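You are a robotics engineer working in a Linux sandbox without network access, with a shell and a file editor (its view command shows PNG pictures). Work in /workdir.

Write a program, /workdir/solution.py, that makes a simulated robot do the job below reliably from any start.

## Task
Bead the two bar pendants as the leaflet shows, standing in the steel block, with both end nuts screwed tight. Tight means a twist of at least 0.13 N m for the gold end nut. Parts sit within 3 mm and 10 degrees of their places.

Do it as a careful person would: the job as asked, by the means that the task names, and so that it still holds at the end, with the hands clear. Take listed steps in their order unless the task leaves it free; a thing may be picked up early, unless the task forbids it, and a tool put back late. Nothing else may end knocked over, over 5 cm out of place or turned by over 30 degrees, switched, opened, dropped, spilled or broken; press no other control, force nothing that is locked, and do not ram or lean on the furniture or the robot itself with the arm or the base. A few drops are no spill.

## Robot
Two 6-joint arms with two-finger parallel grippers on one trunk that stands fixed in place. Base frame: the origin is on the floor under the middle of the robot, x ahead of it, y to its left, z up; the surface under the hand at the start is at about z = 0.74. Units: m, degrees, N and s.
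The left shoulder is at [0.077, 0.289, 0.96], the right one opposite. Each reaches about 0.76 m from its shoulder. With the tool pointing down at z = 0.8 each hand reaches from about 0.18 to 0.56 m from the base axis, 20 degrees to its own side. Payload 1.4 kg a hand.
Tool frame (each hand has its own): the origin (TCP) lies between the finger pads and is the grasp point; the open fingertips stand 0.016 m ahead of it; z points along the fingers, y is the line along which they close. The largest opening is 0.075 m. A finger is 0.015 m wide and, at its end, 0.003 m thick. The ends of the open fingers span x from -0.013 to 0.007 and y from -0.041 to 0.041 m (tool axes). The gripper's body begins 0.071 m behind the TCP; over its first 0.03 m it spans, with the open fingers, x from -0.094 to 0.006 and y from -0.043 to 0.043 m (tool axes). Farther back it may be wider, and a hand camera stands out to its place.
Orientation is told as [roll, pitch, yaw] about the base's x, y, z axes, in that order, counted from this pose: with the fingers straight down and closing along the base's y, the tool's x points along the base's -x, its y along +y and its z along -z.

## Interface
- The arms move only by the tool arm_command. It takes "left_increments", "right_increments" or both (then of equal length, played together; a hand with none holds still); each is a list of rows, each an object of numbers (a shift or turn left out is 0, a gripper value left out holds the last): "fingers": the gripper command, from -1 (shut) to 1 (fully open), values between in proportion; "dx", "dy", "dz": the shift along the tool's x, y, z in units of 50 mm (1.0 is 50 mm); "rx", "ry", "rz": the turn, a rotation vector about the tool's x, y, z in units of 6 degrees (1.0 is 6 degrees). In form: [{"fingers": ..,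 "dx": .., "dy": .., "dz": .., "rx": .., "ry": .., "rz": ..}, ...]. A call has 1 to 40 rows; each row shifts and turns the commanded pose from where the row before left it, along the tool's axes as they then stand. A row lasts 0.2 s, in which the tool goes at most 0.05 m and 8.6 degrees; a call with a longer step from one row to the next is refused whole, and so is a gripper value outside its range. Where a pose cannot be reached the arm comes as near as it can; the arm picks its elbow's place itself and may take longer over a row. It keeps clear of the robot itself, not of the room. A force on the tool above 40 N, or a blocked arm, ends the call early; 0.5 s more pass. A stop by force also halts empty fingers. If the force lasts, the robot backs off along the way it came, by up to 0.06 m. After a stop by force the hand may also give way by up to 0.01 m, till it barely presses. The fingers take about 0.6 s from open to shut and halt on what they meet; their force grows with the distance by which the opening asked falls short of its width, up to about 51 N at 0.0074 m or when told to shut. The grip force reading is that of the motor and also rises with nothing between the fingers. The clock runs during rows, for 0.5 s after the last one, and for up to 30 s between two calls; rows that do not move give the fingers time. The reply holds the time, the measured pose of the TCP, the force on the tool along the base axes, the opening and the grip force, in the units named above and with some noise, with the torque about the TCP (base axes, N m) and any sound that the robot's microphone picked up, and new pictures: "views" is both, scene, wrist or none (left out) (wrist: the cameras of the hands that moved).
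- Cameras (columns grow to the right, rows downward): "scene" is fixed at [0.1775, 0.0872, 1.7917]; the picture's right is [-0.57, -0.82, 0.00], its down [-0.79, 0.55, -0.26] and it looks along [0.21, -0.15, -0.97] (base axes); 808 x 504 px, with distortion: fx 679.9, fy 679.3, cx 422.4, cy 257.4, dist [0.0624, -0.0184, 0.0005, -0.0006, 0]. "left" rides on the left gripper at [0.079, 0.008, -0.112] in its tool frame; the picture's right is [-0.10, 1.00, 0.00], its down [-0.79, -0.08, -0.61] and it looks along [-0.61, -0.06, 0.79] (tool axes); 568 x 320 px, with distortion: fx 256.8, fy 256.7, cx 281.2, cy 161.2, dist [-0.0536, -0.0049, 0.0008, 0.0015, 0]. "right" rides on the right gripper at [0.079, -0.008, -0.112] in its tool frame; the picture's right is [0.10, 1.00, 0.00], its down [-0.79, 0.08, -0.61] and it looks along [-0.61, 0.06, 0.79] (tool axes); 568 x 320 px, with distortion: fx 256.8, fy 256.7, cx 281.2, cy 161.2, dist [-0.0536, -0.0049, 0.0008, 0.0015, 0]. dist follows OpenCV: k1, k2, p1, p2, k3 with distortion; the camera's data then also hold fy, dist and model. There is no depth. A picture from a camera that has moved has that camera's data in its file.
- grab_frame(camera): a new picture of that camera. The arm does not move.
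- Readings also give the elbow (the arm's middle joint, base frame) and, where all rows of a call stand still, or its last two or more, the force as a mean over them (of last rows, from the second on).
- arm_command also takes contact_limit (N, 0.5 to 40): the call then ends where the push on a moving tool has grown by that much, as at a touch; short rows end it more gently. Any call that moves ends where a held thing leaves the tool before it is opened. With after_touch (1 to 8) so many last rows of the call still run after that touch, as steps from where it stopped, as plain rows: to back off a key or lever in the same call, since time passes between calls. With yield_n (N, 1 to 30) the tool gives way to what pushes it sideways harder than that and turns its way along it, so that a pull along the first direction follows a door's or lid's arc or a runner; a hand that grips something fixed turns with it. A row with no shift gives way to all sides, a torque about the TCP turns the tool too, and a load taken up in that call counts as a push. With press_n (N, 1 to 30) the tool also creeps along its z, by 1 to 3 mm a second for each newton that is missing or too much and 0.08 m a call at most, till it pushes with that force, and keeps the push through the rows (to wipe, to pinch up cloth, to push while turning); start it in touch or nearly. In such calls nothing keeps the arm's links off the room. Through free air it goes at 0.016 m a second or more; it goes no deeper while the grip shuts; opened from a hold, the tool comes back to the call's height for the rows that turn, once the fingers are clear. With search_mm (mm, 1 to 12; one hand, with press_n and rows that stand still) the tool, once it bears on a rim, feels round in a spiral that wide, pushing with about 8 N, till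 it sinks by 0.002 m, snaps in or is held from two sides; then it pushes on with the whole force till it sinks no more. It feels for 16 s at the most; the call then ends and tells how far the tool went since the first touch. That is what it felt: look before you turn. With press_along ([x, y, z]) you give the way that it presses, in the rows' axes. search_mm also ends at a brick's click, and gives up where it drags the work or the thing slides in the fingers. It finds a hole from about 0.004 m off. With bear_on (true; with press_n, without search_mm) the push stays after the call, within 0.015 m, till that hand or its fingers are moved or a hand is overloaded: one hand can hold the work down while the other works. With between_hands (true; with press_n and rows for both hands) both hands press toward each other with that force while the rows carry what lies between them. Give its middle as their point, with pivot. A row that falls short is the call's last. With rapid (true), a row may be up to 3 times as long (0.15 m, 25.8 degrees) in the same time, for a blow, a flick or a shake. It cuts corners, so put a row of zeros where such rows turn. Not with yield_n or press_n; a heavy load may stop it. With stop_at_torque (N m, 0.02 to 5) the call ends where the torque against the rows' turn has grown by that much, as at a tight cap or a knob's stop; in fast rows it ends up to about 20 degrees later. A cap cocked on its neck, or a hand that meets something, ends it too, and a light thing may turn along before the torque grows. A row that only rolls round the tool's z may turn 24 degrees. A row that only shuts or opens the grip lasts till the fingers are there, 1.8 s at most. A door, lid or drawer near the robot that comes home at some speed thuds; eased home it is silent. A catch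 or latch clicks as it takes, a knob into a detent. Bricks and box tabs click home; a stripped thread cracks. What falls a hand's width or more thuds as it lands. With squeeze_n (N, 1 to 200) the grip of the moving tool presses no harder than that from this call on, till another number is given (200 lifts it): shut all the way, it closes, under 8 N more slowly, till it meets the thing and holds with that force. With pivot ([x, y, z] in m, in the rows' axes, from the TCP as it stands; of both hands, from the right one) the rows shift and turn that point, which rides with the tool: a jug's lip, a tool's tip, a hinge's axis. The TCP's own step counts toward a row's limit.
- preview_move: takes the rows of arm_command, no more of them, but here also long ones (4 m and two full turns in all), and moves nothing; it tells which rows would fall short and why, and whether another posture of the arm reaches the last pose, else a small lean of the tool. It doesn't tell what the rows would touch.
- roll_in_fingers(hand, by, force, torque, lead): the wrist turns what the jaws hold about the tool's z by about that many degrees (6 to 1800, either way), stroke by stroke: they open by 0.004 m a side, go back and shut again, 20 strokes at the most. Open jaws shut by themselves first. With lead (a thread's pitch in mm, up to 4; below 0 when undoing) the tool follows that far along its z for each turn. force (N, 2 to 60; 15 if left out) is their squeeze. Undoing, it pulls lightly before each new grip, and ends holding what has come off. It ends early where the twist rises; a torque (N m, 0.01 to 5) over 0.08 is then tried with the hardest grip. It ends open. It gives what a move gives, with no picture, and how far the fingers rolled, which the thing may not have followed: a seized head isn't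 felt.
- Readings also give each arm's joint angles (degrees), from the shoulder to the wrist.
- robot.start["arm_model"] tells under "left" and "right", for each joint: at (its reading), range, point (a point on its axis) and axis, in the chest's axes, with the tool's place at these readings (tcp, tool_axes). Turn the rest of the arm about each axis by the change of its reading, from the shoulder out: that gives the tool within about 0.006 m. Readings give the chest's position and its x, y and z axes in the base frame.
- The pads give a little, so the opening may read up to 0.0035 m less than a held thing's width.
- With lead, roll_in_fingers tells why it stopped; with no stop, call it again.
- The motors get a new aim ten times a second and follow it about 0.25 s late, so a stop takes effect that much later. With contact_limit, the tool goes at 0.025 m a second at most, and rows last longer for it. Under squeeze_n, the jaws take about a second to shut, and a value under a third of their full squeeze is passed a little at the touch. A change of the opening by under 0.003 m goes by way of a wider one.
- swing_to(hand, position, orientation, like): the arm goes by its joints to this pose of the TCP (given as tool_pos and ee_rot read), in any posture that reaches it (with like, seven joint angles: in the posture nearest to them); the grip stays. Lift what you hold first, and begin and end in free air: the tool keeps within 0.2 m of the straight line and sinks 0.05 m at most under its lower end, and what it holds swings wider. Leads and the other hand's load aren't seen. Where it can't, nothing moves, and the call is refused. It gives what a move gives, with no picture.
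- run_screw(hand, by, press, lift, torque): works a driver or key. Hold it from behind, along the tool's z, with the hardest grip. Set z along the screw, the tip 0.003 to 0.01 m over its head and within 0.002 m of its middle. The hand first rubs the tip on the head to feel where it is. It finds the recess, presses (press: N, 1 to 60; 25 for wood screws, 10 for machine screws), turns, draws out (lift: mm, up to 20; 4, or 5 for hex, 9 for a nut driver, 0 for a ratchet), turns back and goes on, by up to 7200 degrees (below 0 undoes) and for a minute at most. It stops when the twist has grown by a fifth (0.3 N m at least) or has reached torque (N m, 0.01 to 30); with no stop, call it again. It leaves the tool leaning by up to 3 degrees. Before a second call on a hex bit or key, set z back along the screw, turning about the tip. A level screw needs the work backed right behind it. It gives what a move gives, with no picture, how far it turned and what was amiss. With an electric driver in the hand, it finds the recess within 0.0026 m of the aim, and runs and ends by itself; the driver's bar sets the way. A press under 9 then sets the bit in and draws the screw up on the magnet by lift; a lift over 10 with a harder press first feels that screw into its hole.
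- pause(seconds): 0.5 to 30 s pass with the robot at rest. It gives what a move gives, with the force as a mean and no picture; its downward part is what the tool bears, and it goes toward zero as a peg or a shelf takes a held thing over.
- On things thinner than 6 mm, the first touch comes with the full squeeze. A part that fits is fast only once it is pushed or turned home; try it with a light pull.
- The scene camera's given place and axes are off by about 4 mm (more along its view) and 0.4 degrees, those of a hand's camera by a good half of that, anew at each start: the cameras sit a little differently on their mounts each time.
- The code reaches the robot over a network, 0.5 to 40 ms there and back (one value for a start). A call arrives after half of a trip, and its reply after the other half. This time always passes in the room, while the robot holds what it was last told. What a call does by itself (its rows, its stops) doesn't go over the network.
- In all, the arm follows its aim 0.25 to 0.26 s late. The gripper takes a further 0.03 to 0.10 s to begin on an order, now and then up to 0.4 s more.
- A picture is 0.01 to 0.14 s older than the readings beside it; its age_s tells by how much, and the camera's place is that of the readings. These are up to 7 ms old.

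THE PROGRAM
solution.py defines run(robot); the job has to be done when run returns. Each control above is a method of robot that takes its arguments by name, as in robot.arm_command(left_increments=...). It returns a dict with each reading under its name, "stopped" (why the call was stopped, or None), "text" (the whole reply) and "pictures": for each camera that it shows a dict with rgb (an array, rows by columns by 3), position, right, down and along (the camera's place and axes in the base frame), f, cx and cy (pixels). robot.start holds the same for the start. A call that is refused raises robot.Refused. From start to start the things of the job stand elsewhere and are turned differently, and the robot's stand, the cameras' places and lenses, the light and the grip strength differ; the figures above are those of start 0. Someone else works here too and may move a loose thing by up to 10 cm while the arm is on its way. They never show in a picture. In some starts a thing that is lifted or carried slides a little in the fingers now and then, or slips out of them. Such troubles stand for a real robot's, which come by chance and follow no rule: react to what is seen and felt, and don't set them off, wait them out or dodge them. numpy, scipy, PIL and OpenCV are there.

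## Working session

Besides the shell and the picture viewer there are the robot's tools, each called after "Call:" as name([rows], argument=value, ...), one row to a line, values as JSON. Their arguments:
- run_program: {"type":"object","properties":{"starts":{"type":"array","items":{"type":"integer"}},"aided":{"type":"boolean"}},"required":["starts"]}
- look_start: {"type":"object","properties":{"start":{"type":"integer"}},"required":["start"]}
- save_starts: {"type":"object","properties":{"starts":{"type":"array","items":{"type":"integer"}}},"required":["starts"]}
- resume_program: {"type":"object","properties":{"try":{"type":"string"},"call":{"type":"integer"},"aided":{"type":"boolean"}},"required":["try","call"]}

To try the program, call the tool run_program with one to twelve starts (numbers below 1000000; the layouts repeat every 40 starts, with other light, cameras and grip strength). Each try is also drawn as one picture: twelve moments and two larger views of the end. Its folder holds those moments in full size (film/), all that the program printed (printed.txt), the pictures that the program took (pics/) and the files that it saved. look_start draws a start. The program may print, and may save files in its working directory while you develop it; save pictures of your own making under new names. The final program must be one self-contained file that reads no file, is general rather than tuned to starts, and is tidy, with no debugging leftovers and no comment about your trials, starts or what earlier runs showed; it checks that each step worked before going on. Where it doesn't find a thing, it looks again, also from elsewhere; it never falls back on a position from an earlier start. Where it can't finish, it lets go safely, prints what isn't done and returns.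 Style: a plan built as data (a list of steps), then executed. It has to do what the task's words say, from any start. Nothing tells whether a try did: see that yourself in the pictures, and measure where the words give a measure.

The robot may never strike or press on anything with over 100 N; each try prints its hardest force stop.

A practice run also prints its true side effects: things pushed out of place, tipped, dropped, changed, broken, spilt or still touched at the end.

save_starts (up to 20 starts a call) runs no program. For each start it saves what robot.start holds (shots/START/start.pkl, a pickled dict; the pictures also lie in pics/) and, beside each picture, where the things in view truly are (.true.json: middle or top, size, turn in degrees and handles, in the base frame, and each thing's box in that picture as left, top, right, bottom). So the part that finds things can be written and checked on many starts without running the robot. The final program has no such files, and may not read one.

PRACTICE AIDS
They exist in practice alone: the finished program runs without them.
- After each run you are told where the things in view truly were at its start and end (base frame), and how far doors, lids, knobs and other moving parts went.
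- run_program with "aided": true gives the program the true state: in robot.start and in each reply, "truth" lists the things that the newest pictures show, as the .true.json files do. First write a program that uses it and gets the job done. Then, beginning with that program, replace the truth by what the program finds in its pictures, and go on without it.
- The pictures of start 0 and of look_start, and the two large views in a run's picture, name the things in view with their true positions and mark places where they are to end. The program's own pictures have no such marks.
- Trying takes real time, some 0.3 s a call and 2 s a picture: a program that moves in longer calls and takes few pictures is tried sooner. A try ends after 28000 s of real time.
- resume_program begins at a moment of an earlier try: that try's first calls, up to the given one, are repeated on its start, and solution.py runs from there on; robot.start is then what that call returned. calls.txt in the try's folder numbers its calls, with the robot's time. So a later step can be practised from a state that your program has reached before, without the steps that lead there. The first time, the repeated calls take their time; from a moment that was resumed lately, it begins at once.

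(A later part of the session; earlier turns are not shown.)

Call:
run_program(starts=[0,2,5], aided=true)

```text
start 0: the program ran to its end; ended at 103 s after 42 calls; force stops 0; side effects: none; picture: runs/005_start0/film.png
truly, at the start (base frame, m): gold pendant bar middle [0.525, -0.17, 0.79], turned -90.0 degrees; red bead middle [0.317, -0.056, 0.746], turned 160.0 degrees; white bead middle [0.613, -0.058, 0.746], turned 157.0 degrees; black bead middle [0.569, 0.19, 0.756], turned -10.0 degrees; white bead middle [0.319, 0.063, 0.746], turned -89.0 degrees; gold pendant bar middle [0.525, -0.23, 0.79], turned -90.0 degrees; green bead middle [0.381, 0.014, 0.756], turned -43.0 degrees; blue bead middle [0.396, -0.035, 0.756], turned 72.0 degrees; yellow bead middle [0.618, 0.28, 0.746], turned 27.0 degrees; blue bead middle [0.406, -0.088, 0.756], turned -42.0 degrees; gold end nut middle [0.424, -0.139, 0.758], turned -21.0 degrees; gold end nut middle [0.597, -0.272, 0.748], turned 168.0 degrees; purple bead middle [0.42, 0.222, 0.756], turned -90.0 degrees; steel beading block middle [0.485, 0.0, 0.763], turned -90.0 degrees; grey beading board middle [0.475, 0.0, 0.752], turned -90.0 degrees; pink bead middle [0.475, 0.27, 0.756], turned -90.0 degrees
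truly, at the end (base frame, m): gold pendant bar middle [0.525, -0.17, 0.79], turned -90.0 degrees; red bead middle [0.317, -0.056, 0.746], turned 160.0 degrees; white bead middle [0.613, -0.058, 0.746], turned 157.0 degrees; black bead middle [0.569, 0.19, 0.756], turned -10.0 degrees; white bead middle [0.319, 0.063, 0.746], turned -89.0 degrees; gold pendant bar middle [0.525, -0.23, 0.79], turned -90.0 degrees; green bead middle [0.381, 0.014, 0.756], turned -43.0 degrees; blue bead middle [0.396, -0.035, 0.756], turned 72.0 degrees; yellow bead middle [0.618, 0.28, 0.746], turned 27.0 degrees; blue bead middle [0.406, -0.088, 0.756], turned -42.0 degrees; gold end nut middle [0.424, -0.139, 0.758], turned -21.0 degrees; gold end nut middle [0.597, -0.272, 0.748], turned 168.0 degrees; steel beading block middle [0.485, 0.0, 0.763], turned -90.0 degrees; grey beading board middle [0.475, 0.0, 0.752], turned -90.0 degrees; purple bead middle [0.42, 0.222, 0.756], turned -90.0 degrees; pink bead middle [0.475, 0.27, 0.756], turned -90.0 degrees

start 2: the program ran to its end; ended at 107 s after 42 calls; force stops 0; side effects: none; picture: runs/005_start2/film.png
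truly, at the start (base frame, m): gold pendant bar middle [0.425, -0.17, 0.79], turned -90.0 degrees; red bead middle [0.222, 0.21, 0.746], turned 48.0 degrees; white bead middle [0.465, 0.211, 0.756], turned 78.0 degrees; black bead middle [0.48, 0.259, 0.756], turned -34.0 degrees; white bead middle [0.535, -0.05, 0.746], turned 58.0 degrees; gold pendant bar middle [0.425, -0.23, 0.79], turned -90.0 degrees; green bead middle [0.41, 0.3, 0.756], turned 91.0 degrees; blue bead middle [0.224, 0.008, 0.746], turned 118.0 degrees; yellow bead middle [0.22, 0.109, 0.746], turned -153.0 degrees; blue bead middle [0.506, 0.09, 0.746], turned 83.0 degrees; gold end nut middle [0.377, -0.091, 0.758], turned -172.0 degrees; gold end nut middle [0.387, -0.307, 0.758], turned 113.0 degrees; purple bead middle [0.32, 0.222, 0.756], turned -90.0 degrees; pink bead middle [0.375, 0.27, 0.756], turned -90.0 degrees; steel beading block middle [0.385, 0.0, 0.763], turned -90.0 degrees; grey beading board middle [0.375, 0.0, 0.752], turned -90.0 degrees
truly, at the end (base frame, m): gold pendant bar middle [0.425, -0.17, 0.79], turned -90.0 degrees; red bead middle [0.222, 0.21, 0.746], turned 48.0 degrees; white bead middle [0.465, 0.211, 0.756], turned 78.0 degrees; black bead middle [0.48, 0.259, 0.756], turned -34.0 degrees; white bead middle [0.535, -0.05, 0.746], turned 58.0 degrees; gold pendant bar middle [0.425, -0.23, 0.79], turned -90.0 degrees; green bead middle [0.41, 0.3, 0.756], turned 91.0 degrees; blue bead middle [0.224, 0.008, 0.746], turned 118.0 degrees; yellow bead middle [0.22, 0.109, 0.746], turned -153.0 degrees; blue bead middle [0.506, 0.09, 0.746], turned 83.0 degrees; gold end nut middle [0.377, -0.091, 0.758], turned -172.0 degrees; gold end nut middle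 [0.387, -0.307, 0.758], turned 113.0 degrees; steel beading block middle [0.385, 0.0, 0.763], turned -90.0 degrees; grey beading board middle [0.375, 0.0, 0.752], turned -90.0 degrees; pink bead middle [0.375, 0.27, 0.756], turned -90.0 degrees; purple bead middle [0.32, 0.222, 0.756], turned -90.0 degrees

start 5: the program ran to its end; ended at 106 s after 42 calls; force stops 0; side effects: none; picture: runs/005_start5/film.png
truly, at the start (base frame, m): gold pendant bar middle [0.475, -0.27, 0.79], turned -90.0 degrees; red bead middle [0.515, 0.26, 0.746], turned 50.0 degrees; white bead middle [0.277, 0.162, 0.746], turned 167.0 degrees; black bead middle [0.411, 0.205, 0.756], turned -88.0 degrees; white bead middle [0.342, -0.045, 0.756], turned -129.0 degrees; gold pendant bar middle [0.475, -0.33, 0.79], turned -90.0 degrees; green bead middle [0.415, 0.288, 0.746], turned 60.0 degrees; blue bead middle [0.374, -0.007, 0.756], turned -105.0 degrees; yellow bead middle [0.328, -0.136, 0.756], turned -99.0 degrees; blue bead middle [0.505, -0.139, 0.756], turned 150.0 degrees; gold end nut middle [0.411, -0.234, 0.758], turned -104.0 degrees; gold end nut middle [0.552, -0.386, 0.748], turned -160.0 degrees; purple bead middle [0.37, 0.122, 0.756], turned -90.0 degrees; pink bead middle [0.425, 0.17, 0.756], turned -90.0 degrees; steel beading block middle [0.435, -0.1, 0.763], turned -90.0 degrees; grey beading board middle [0.425, -0.1, 0.752], turned -90.0 degrees
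truly, at the end (base frame, m): gold pendant bar middle [0.475, -0.27, 0.79], turned -90.0 degrees; red bead middle [0.515, 0.26, 0.746], turned 50.0 degrees; white bead middle [0.277, 0.162, 0.746], turned 167.0 degrees; black bead middle [0.411, 0.205, 0.756], turned -88.0 degrees; white bead middle [0.342, -0.045, 0.756], turned -129.0 degrees; gold pendant bar middle [0.475, -0.33, 0.79], turned -90.0 degrees; green bead middle [0.415, 0.288, 0.746], turned 60.0 degrees; blue bead middle [0.374, -0.007, 0.756], turned -105.0 degrees; yellow bead middle [0.328, -0.136, 0.756], turned -99.0 degrees; blue bead middle [0.505, -0.139, 0.756], turned 150.0 degrees; gold end nut middle [0.411, -0.234, 0.758], turned -104.0 degrees; gold end nut middle [0.552, -0.386, 0.748], turned -160.0 degrees; steel beading block middle [0.435, -0.1, 0.763], turned -90.0 degrees; grey beading board middle [0.425, -0.1, 0.752], turned -90.0 degrees; purple bead middle [0.37, 0.122, 0.756], turned -90.0 degrees; pink bead middle [0.425, 0.17, 0.756], turned -90.0 degrees
```

```bash
cd /workdir; ls -l --time-style=full-iso runs/*/log.pkl
```

```text
-rw-r--r-- 1 agent agent  9800020 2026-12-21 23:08:10.721764827 +0000 runs/004_start0/log.pkl
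-rw-r--r-- 1 agent agent 22825750 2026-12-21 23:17:09.433783393 +0000 runs/005_start0/log.pkl
-rw-r--r-- 1 agent agent 22827861 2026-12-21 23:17:15.009783585 +0000 runs/005_start2/log.pkl
-rw-r--r-- 1 agent agent 22827382 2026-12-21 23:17:12.545783500 +0000 runs/005_start5/log.pkl
```

```bash
cd /workdir; cat runs/005_*/printed.txt; python3 - <<'E'
import pickle,cv2,numpy as np
L=pickle.load(open('runs/005_start0/log.pkl','rb'))
ims=[r['pictures']['left']['rgb'][::-1,::-1,::-1] for tag,c,r in L if tag=='side']
cv2.imwrite('tmp/a.png',np.hstack([cv2.resize(im[40:,150:420],None,fx=2.2,fy=2.2,interpolation=cv2.INTER_CUBIC) for im in ims]))
E
```

```text
(no output)
```

View /workdir/tmp/a.png

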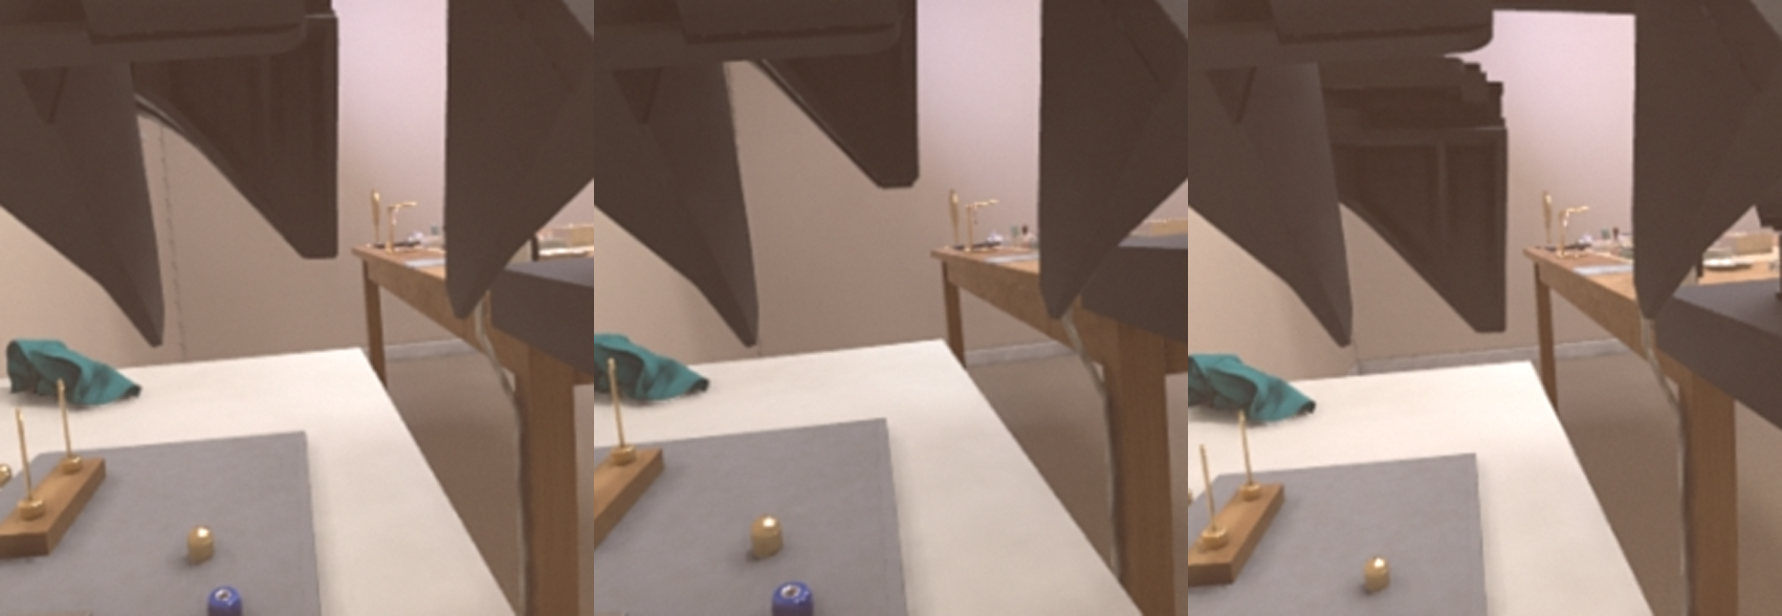

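```bash
cd /workdir; cat > exp/vis.py <<'E'
from scipy.ndimage import map_coordinates, gaussian_filter
from scipy.optimize import least_squares
class Cam:
    def __init__(s,pic):
        s.rgb=pic['rgb']; s.p=np.array(pic['position']); M=np.array([pic['right'],pic['down'],pic['along']]).T
        u,_,v=np.linalg.svd(M); s.R=u@v
        s.f=np.array([pic['f'],pic.get('fy',pic['f'])]); s.c=np.array([pic['cx'],pic['cy']]); s.k=np.array(pic.get('dist',np.zeros(5)))
    def pix(s,C):
        z=np.maximum(C[...,2],1e-3); x=np.clip(C[...,0]/z,-1.7,1.7); y=np.clip(C[...,1]/z,-1.2,1.2); r=x*x+y*y; k=s.k
        g=1+k[0]*r+k[1]*r*r
        return np.stack([x*g+2*k[2]*x*y+k[3]*(r+2*x*x),y*g+k[2]*(r+2*y*y)+2*k[3]*x*y],-1)*s.f+s.c
    def proj(s,P): return s.pix((np.asarray(P)-s.p)@s.R)
def box(c,size,z0,z1):
    x,y=size[0]/2,size[1]/2; C=[np.array([c[0]+a*x,c[1]+b*y,0]) for a,b in((-1,-1),(1,-1),(1,1),(-1,1))]; E=[]
    for i in range(4):
        a,b=C[i],C[(i+1)%4]
        E+=[(a+[0,0,z1],b+[0,0,z1]),(a+[0,0,z0],b+[0,0,z0]),(a+[0,0,z0],a+[0,0,z1])]
    return E
def draw(cam,E,S=1,col=(0,255,0),im=None):
    if im is None: im=cv2.resize(cam.rgb[...,::-1].copy(),None,fx=S,fy=S,interpolation=cv2.INTER_CUBIC)
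    for a,b in E:
        P=a+np.linspace(0,1,40)[:,None]*(b-a); P=P[(P-cam.p)@cam.R[:,2]>0.02]
        if len(P): cv2.polylines(im,[(((cam.proj(P)+.5)*S-.5)*16).astype(np.int32)],False,col,1,cv2.LINE_AA,4)
    return im
E
cat > tmp/t.py <<'E'
for f in('base','kin','vis'): exec(open(f'exp/{f}.py').read())
ims=[]
for s in (0,2,5):
  L=pickle.load(open(f'runs/005_start{s}/log.pkl','rb'))
  B=np.array([t for t in L[0][2]['truth'] if 'board' in t['name']][0]['centre'])
  E=box(B,(.22,.62),.74,.75)+box(B+[.01,0,0],(.064,.13),.75,.776)+box(B+[.05,-.2,0],(.03,.09),.75,.764)
  for h in('right','left'):
    for tag,c,r in [l for l in L if l[0]=='cal_'+h][s:s+2]: ims.append(draw(Cam(r['pictures'][h]),E))
cv2.imwrite('tmp/a.png',np.vstack([np.hstack(ims[i::4]) for i in range(4)]))
E
python3 tmp/t.py
```

```text
(no output)
```

View /workdir/tmp/a.png

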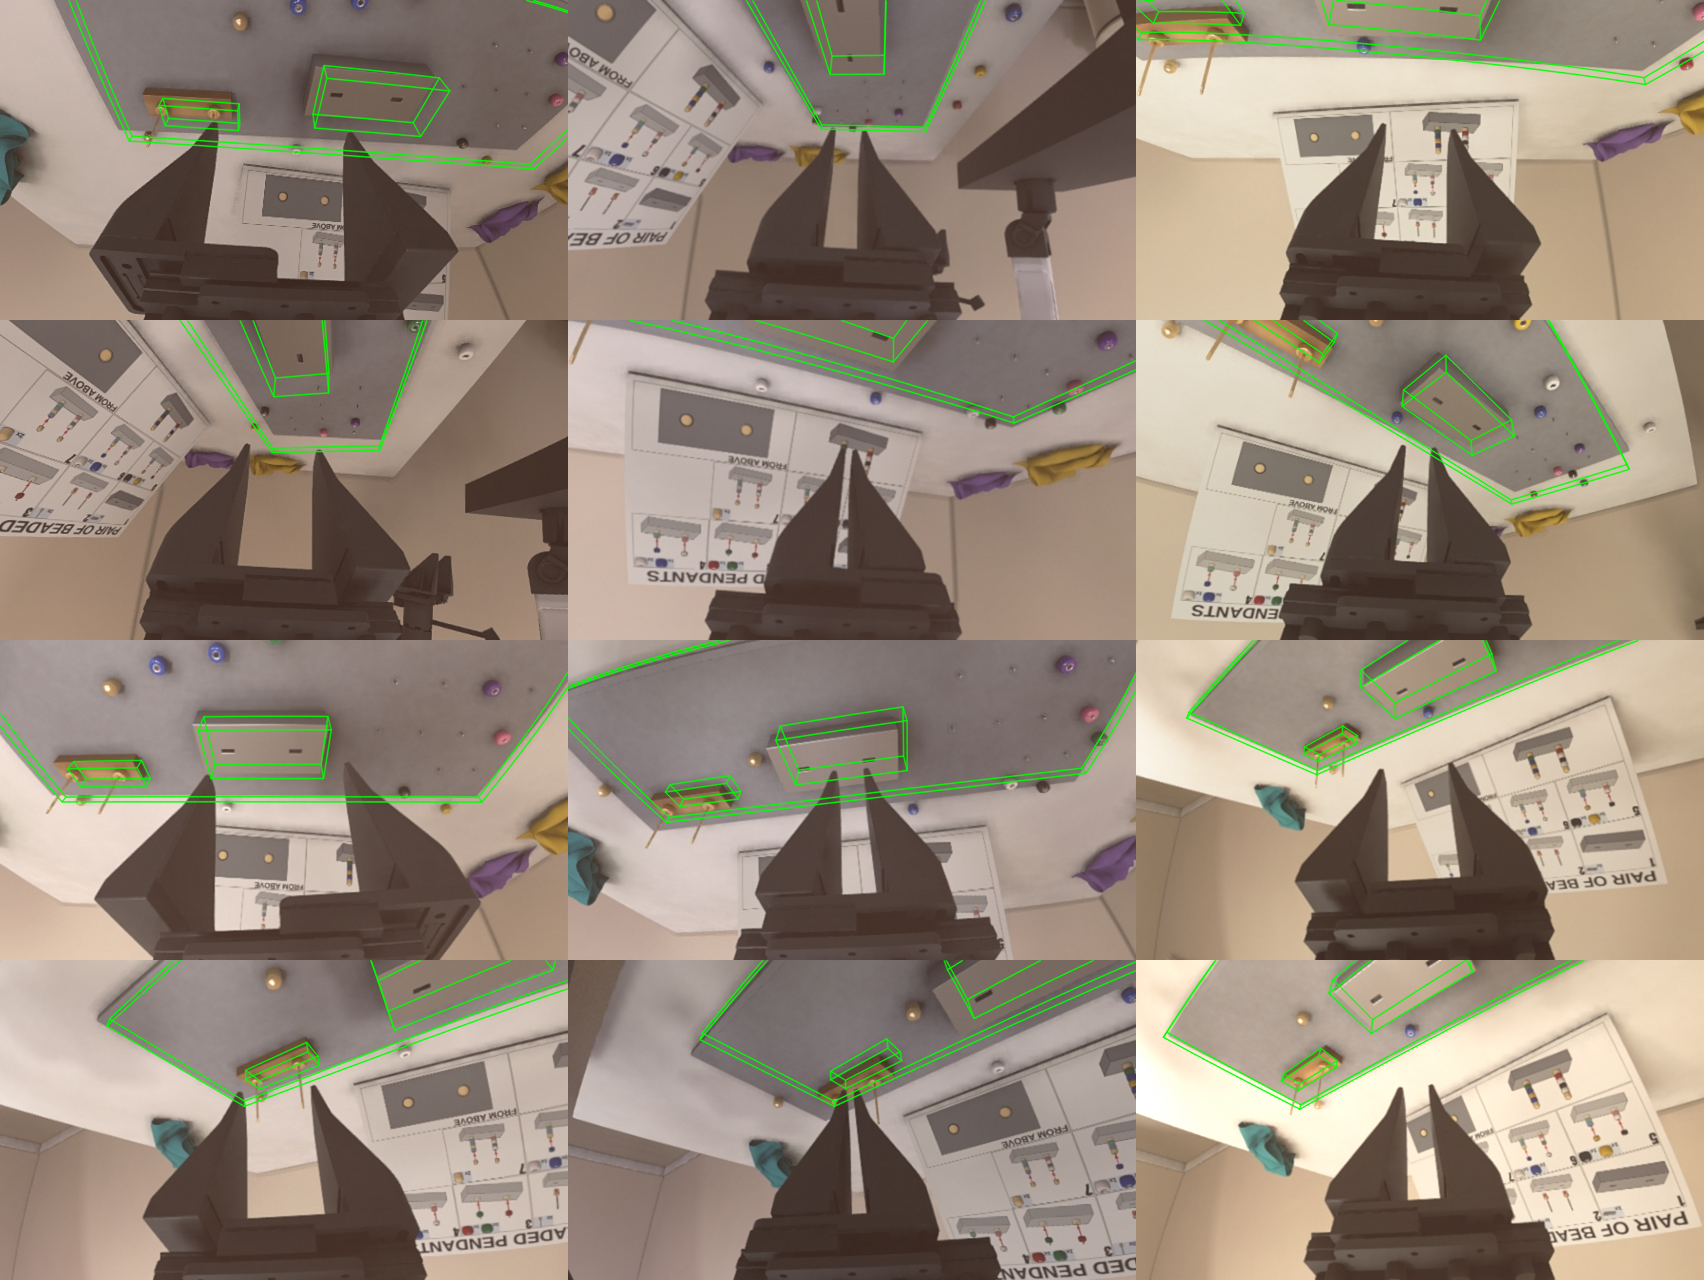

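```bash
cd /workdir; cat >> exp/vis.py <<'E'
import copy
CAM_AT={'left':np.array([0.0796,0.0078,-0.1122]),'right':np.array([0.0796,-0.0078,-0.1122])}
def cam_axes(h):
    s=1 if h=='left' else -1
    z=np.array([-0.6088,-0.0595*s,0.7911]); z/=np.linalg.norm(z); x=np.array([-0.0973*s,0.9952,0]); x-=z*(x@z); x/=np.linalg.norm(x)
    return np.array([x,np.cross(z,x),z]).T
def moved(cam,d):
    c=copy.copy(cam); c.p=cam.p+d[:3]; c.R=Rot.from_rotvec(d[3:6]).as_matrix()@cam.R; return c
def hand_hulls(w):
    H=[]
    for s in(-1,1):
        y=lambda o:s*(w/2+o)
        tip=[[.007,y(0),.016],[-.006,y(0),.016],[.007,y(.003),.016],[-.006,y(.003),.016]]
        mid=[[.007,y(0),-.008],[-.026,y(0),-.008],[.007,y(.009),-.008],[-.026,y(.009),-.008]]
        top=[[.007,y(0),-.052],[-.07,y(0),-.052],[.007,y(.031),-.052],[-.07,y(.031),-.052]]
        end=[[.007,y(0),-.08],[-.09,y(0),-.08],[.007,y(.031),-.064],[.007,y(.02),-.08]]
        H+=[tip+mid,mid+top,top+end]
    H.append([[x,y,z] for x in(.007,-.094) for y in(-.045,.045) for z in(-.064,-.11)])
    return [np.array(h) for h in H]
def hand_mask(cam,h,w,grow=6):
    m=np.zeros(cam.rgb.shape[:2],np.uint8)
    for P in hand_hulls(w): cv2.fillConvexPoly(m,cv2.convexHull(np.round(cam.pix((P-CAM_AT[h])@cam_axes(h))).astype(np.int32)),1)
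    return cv2.dilate(m,cv2.getStructuringElement(cv2.MORPH_ELLIPSE,(2*grow+1,)*2))>0
def solids(B,g):
    return [(B[:2]+[0,0],(.22,.62),.74,.75),(B[:2]+[.01,0],(.064,.13),.75,.776),(B[:2]+[.05,-.2],(g[0],g[1]),.75,.764)]
def samples(cam,S,slots,mask,gap=4):
    P=[];T=[];K=[]
    def add(a,b,k):
        t=np.linspace(0,1,200); Q=a+t[:,None]*(b-a); ok=(Q-cam.p)@cam.R[:,2]>.03
        uv=cam.proj(Q); L=np.r_[0,np.cumsum(np.linalg.norm(np.diff(uv,axis=0),axis=1)*ok[1:])]
        if L[-1]<5: return
        n=max(1,int((L[-1]-4)/gap)); tt=np.interp(2+(np.arange(n)+.5)/n*(L[-1]-4),L,t)
        P.append(a+tt[:,None]*(b-a)); T.append(np.tile((b-a)/np.linalg.norm(b-a),(n,1))); K.append(np.full(n,k))
    for k,(c,size,z0,z1) in enumerate(S):
        C=[np.array([c[0]+a*size[0]/2,c[1]+b*size[1]/2,0]) for a,b in((-1,-1),(1,-1),(1,1),(-1,1))]
        front=[np.cross(C[(i+1)%4]-C[i],[0,0,1])@(cam.p-C[i])>0 for i in range(4)]
        for i in range(4):
            a,b=C[i],C[(i+1)%4]
            add(a+[0,0,z1],b+[0,0,z1],10*k+(1 if front[i] else 0))
            if front[i]: add(a+[0,0,z0],b+[0,0,z0],10*k+2)
            if front[i]!=front[i-1]: add(a+[0,0,z0],a+[0,0,z1],10*k+3)
    for c,size in slots:
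        C=[np.array([c[0]+a*size[0]/2,c[1]+b*size[1]/2,.776]) for a,b in((-1,-1),(1,-1),(1,1),(-1,1))]
        for i in range(4): add(C[i],C[(i+1)%4],30)
    P,T,K=np.vstack(P),np.vstack(T),np.hstack(K); uv=cam.proj(P); H,W=mask.shape
    ok=(uv[:,0]>4)&(uv[:,0]<W-5)&(uv[:,1]>4)&(uv[:,1]<H-5)&((P-cam.p)@cam.R[:,2]>.03)
    ok[ok]=~mask[uv[ok,1].astype(int),uv[ok,0].astype(int)]
    for k,(c,size,z0,z1) in enumerate(S):
        if k==0: continue
        lo=np.array([c[0]-size[0]/2,c[1]-size[1]/2,z0])-.002; hi=np.array([c[0]+size[0]/2,c[1]+size[1]/2,z1])+.002
        d=cam.p-P+1e-9; t0=(lo-P)/d; t1=(hi-P)/d
        hit=(np.minimum(t0,t1).max(1)<np.maximum(t0,t1).min(1))&(np.maximum(t0,t1).min(1)>0)
        ok&=~(hit&(K//10!=k)&(K!=30))
    P,T,K=P[ok],T[ok],K[ok]; uv=uv[ok]; t=cam.proj(P+1e-4*T)-uv; t/=np.linalg.norm(t,axis=1)[:,None]
    return P,K,uv,t
def logimg(cam): return np.log(cam.rgb.astype(np.float32)+20)
def read(img,uv):
    sh=uv.shape[:-1]; m=uv.reshape(-1,2).astype(np.float32); n=len(m); pad=(-n)%1000
    m=np.vstack([m,np.zeros((pad,2),np.float32)]).reshape(-1,1000,2)
    return cv2.remap(img,m,None,cv2.INTER_LINEAR,borderMode=cv2.BORDER_REPLICATE).reshape(n+pad,-1)[:n].reshape(*sh,-1)
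def find_edges(img,uv,t,reach):
    n=np.stack([-t[:,1],t[:,0]],1); s=np.arange(-reach-1.5,reach+1.6,.5)
    prof=sum(read(img,uv[:,None]+s[None,:,None]*n[:,None]+o*t[:,None]) for o in(-1.3,0,1.3))/3
    d=prof[:,4:]+prof[:,3:-1]-prof[:,1:-3]-prof[:,:-4]; s=s[2:-2]
    g=np.sqrt((d.mean(2))**2+4*((d-d.mean(2,keepdims=True))**2).mean(2))/3
    pk=(g[:,1:-1]>=g[:,2:])&(g[:,1:-1]>g[:,:-2])
    sc=pk*np.sqrt(g[:,1:-1])*np.exp(-.5*(s[1:-1]/(.7*reach))**2)
    i=sc.argmax(1)+1; j=np.arange(len(uv)); a,b,c=g[j,i-1],g[j,i],g[j,i+1]
    off=s[i]+.25*(a-c)/np.minimum(a-2*b+c,-1e-6)
    return uv+off[:,None]*n,n,b*(sc.max(1)>0)
def coarse(cam,img,S,mask,R=30):
    P,K,uv,t=samples(cam,S,[],mask*0>0,6); n=np.stack([-t[:,1],t[:,0]],1)
    b=cv2.GaussianBlur(img,(0,0),1.5); gx=cv2.Sobel(b.mean(2),cv2.CV_32F,1,0)/8; gy=cv2.Sobel(b.mean(2),cv2.CV_32F,0,1)/8
    G=np.dstack([gx,gy])*~mask[...,None]; G/=np.linalg.norm(G,axis=2,keepdims=True)+.006
    best=None
    A=np.arange(-R,R+1,2.)/cam.f[0]
    for roll in np.radians([-3,-1.5,0,1.5,3]):
        D=np.array([[a,b_,roll] for a in A for b_ in A]); M=Rot.from_rotvec(D).as_matrix()
        U=cam.pix(((P-cam.p)@cam.R)@M); g=read(G,U)
        ins=(U[...,0]>0)&(U[...,0]<mask.shape[1]-1)&(U[...,1]>0)&(U[...,1]<mask.shape[0]-1)
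        sc=(((g*n).sum(2)**2-(g*t).sum(2)**2)*ins*np.where(K<10,1,2)).sum(1); i=sc.argmax()
        if best is None or sc[i]>best[0]: best=(sc[i],M[i])
    c=copy.copy(cam); c.R=cam.R@best[1]; return c
def refine(cam,img,S,slots,mask,reaches=(8,6,4,2.5,2),sig=(.01,.05)):
    d=np.zeros(6); pr=np.diag([1/sig[0]**2]*3+[1/sig[1]**2]*3)
    for reach in reaches:
        c=moved(cam,d); P,K,uv,t=samples(c,S,slots if reach<3 else [],mask)
        q,n,g=find_edges(img,uv,t,reach); w0=np.clip((g-.008)/.03,0,1)
        for it in range(4):
            c=moved(cam,d); u=c.proj(P); r=((u-q)*n).sum(1)
            J=np.stack([((moved(cam,d+1e-5*e).proj(P)-u)*n).sum(1)/1e-5 for e in np.eye(6)],1)
            sc=max(.3,reach/(3+it*1.5)); w=w0/(1+(r/sc)**2)**2/.5**2
            Hs=J.T@(w[:,None]*J); d=d-np.linalg.solve(Hs+pr,J.T@(w*r)+pr@d)
    return moved(cam,d),dict(P=P,K=K,q=q,n=n,r=r,w=w0,H=Hs,good=((abs(r)<.7)&(w0>.2)).mean())
E
cat > tmp/t.py <<'E'
for f in('base','kin','vis'): exec(open(f'exp/{f}.py').read())
import time
np.set_printoptions(precision=2,suppress=True,linewidth=150)
ims=[];out=[]
for s in (0,2,5):
  L=pickle.load(open(f'runs/005_start{s}/log.pkl','rb'))
  B=np.array([t for t in L[0][2]['truth'] if 'board' in t['name']][0]['centre'])
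  S=solids(B,(.03,.1)); slots=[(B[:2]+[.01,y],(.005,.011)) for y in(-.03,.03)]
  for h in('right','left'):
    gs=[]
    for k,(tag,c,r) in enumerate([l for l in L if l[0]=='cal_'+h]):
        t0=time.time()
        cam=Cam(r['pictures'][h]); m=hand_mask(cam,h,r[h+'_opening']); img=logimg(cam)
        c1=coarse(cam,img,S,m); c2,info=refine(c1,img,S,slots,m)
        out.append((s,h,r,cam,c2,info,B)); gs.append(info['good'])
        if k in(s,s+1):
            im=cam.rgb[...,::-1].copy(); im[m^cv2.erode(m.astype(np.uint8),np.ones((3,3))).astype(bool)]=(255,0,0)
            for q,rr,w in zip(info['q'],info['r'],info['w']): cv2.circle(im,tuple(np.round(q).astype(int)),1,(0,255,0) if abs(rr)<.7 and w>.2 else (0,0,255),-1)
            ims.append(im)
    print(s,h,np.array(gs),time.time()-t0)
pickle.dump(out,open('tmp/fits.pkl','wb'))
cv2.imwrite('tmp/a.png',np.vstack([np.hstack(ims[i::4]) for i in range(4)]))
E
python3 tmp/t.py
```

```text
0 right [0.91 0.94 0.98 0.98 0.99 0.88 0.96 0.97 0.91 0.95 0.98 0.92 0.68 0.91 0.91 0.99] 0.2707328796386719
0 left [0.88 0.81 0.89 0.9  0.88 0.88 0.94 0.88 0.88 0.9  0.81 0.86 0.9  0.76 0.93 0.85] 0.44368696212768555
2 right [0.95 0.88 0.87 0.93 0.93 0.82 0.88 0.88 0.88 0.84 0.99 0.95 0.86 0.86 0.95 0.88] 0.42938899993896484
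2 left [0.9  0.9  0.91 0.92 0.91 0.93 0.85 0.87 0.87 0.92 0.9  0.89 0.88 0.88 0.84 0.87] 0.3654336929321289
5 right [0.98 0.96 0.97 0.88 0.99 0.7  0.82 0.92 0.98 0.89 0.98 0.98 0.91 0.97 0.86 0.82] 0.21837091445922852
5 left [0.93 0.9  0.93 0.99 0.93 0.89 0.92 0.93 0.9  0.89 0.7  0.86 0.66 0.68 0.8  0.87] 0.4102668762207031
```

View /workdir/tmp/a.png

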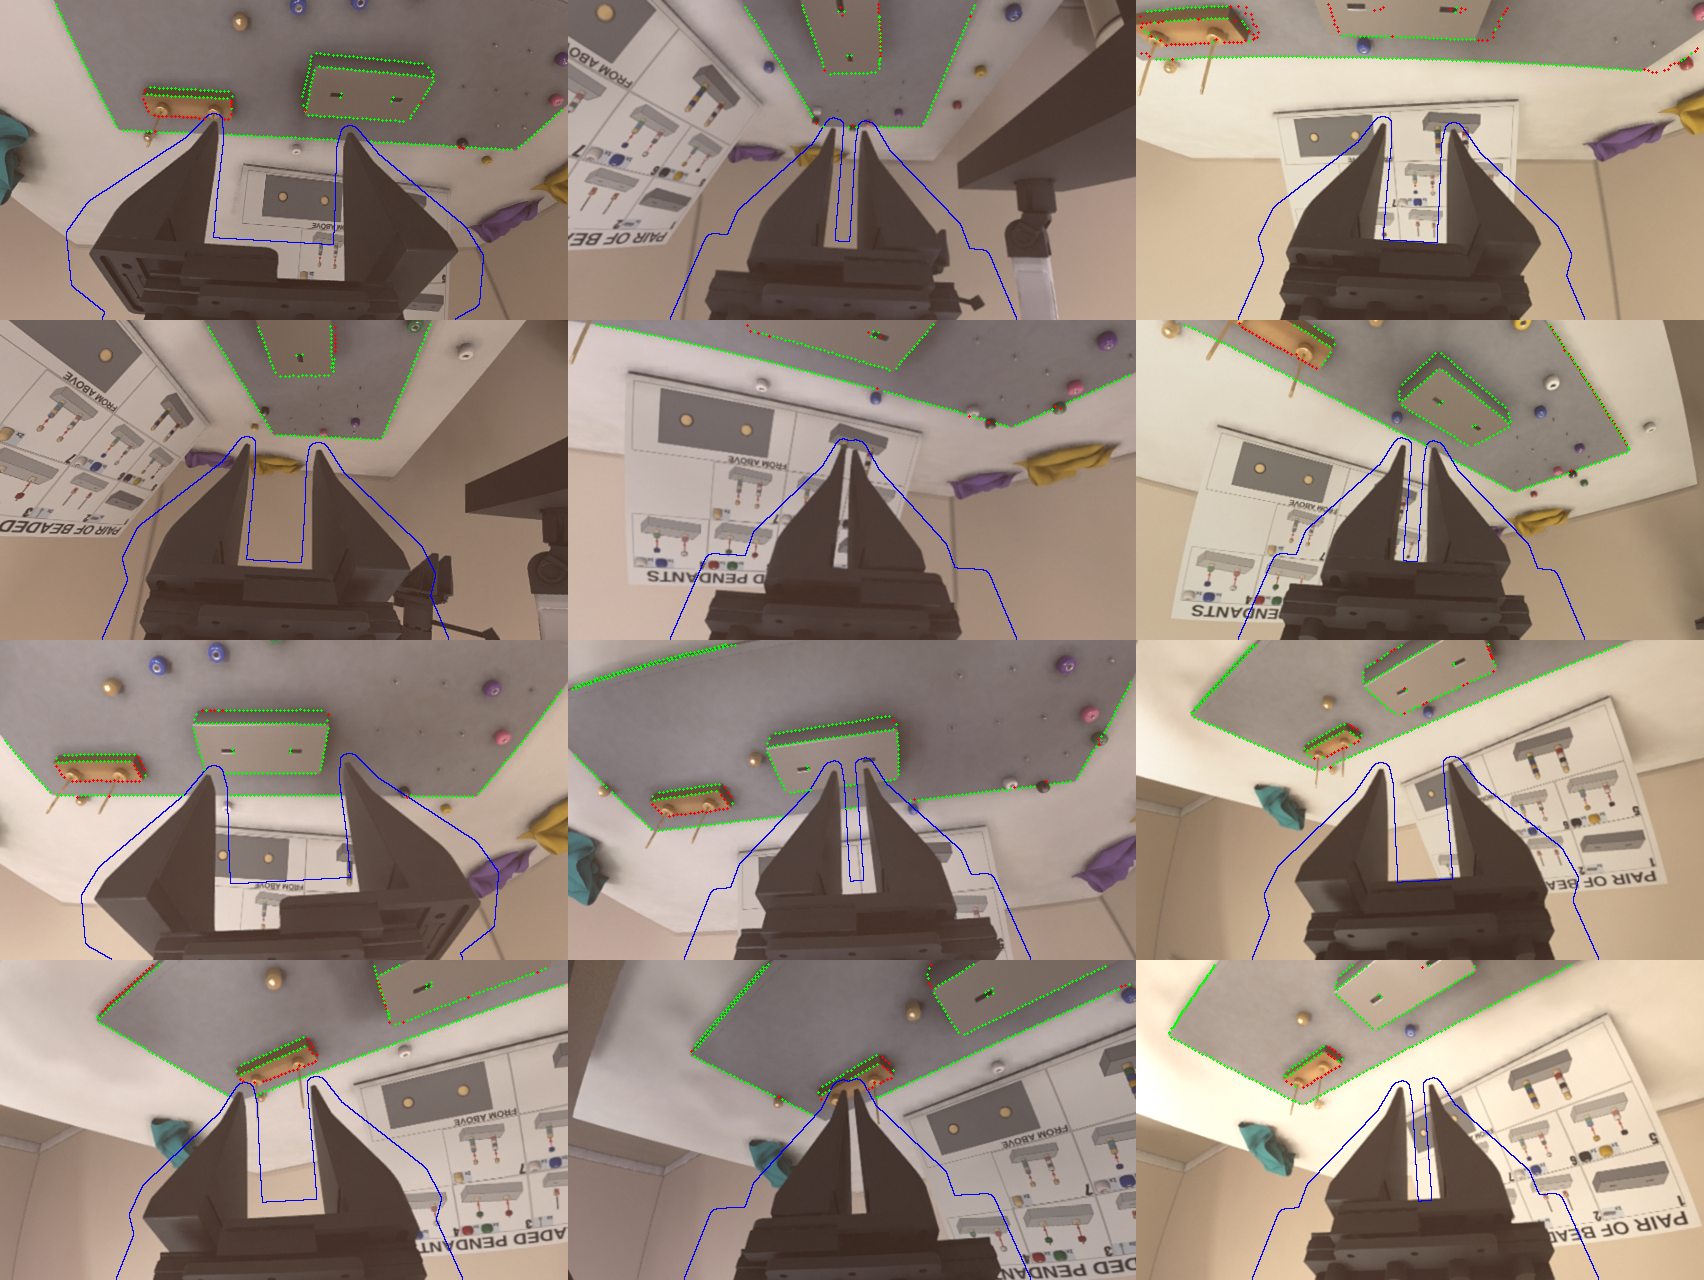

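```bash
cd /workdir; cat > tmp/t.py <<'E'
for f in('base','kin','vis'): exec(open(f'exp/{f}.py').read())
out=pickle.load(open('tmp/fits.pkl','rb'))
def ortho(c0,hx,hy,z,res=.0001):
    X,Y=np.meshgrid(np.arange(-hx,hx+1e-9,res),np.arange(-hy,hy+1e-9,res),indexing='ij'); acc=0;W=0
    for s,h,r,cam,c2,info,B in out:
        if info['good']<.87 or len(info['r'])<200: continue
        P=np.stack([X+B[0]+c0[0],Y+B[1]+c0[1],X*0+z],-1); uv=c2.proj(P); m=hand_mask(cam,h,r[h+'_opening'])
        ok=(uv[...,0]>2)&(uv[...,0]<565)&(uv[...,1]>2)&(uv[...,1]<317)
        ok&=read(m.astype(np.float32),uv)[...,0]<.1
        w=ok/np.linalg.norm(P-c2.p,axis=-1)**6
        v=read(cam.rgb.astype(np.float32),uv); acc=acc+w[...,None]*v; W=W+w
    return acc/W[...,None]
a=ortho((.01,0),.012,.07,.776); b=ortho((.05,-.2),.022,.07,.764)
g=a.mean(2); 
def half(v,res=.1):
    base=np.median(np.r_[v[:10],v[-10:]]); i=np.where(v<(base+v.min())/2)[0]; return i[0]*res,i[-1]*res
for y0 in (400,1000):
    print('slot y',np.array(half(g[110:130,y0-120:y0+120].mean(0)))+(y0-120)/10-70,'x',np.array(half(g[:,y0-20:y0+20].mean(1)))-12)
c=b[...,0]-b[...,2]
print('stand x',np.array(half(-c[:,600:800].mean(1)))-22,'y',np.array(half(-c[200:240].mean(0)))-70)
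cv2.imwrite('tmp/a.png',np.vstack([a,b])[...,::-1]*1.3)
E
python3 tmp/t.py
```

```text
slot y [-41.5 -28.8] x [-2.3  2.3]
slot y [28.7 41.5] x [-2.3  2.4]
stand x [-15.7  16.3] y [-51.1  49.4][ WARN:0@14.418] global loadsave.cpp:1063 imwrite_ Unsupported depth image for selected encoder is fallbacked to CV_8U.
```

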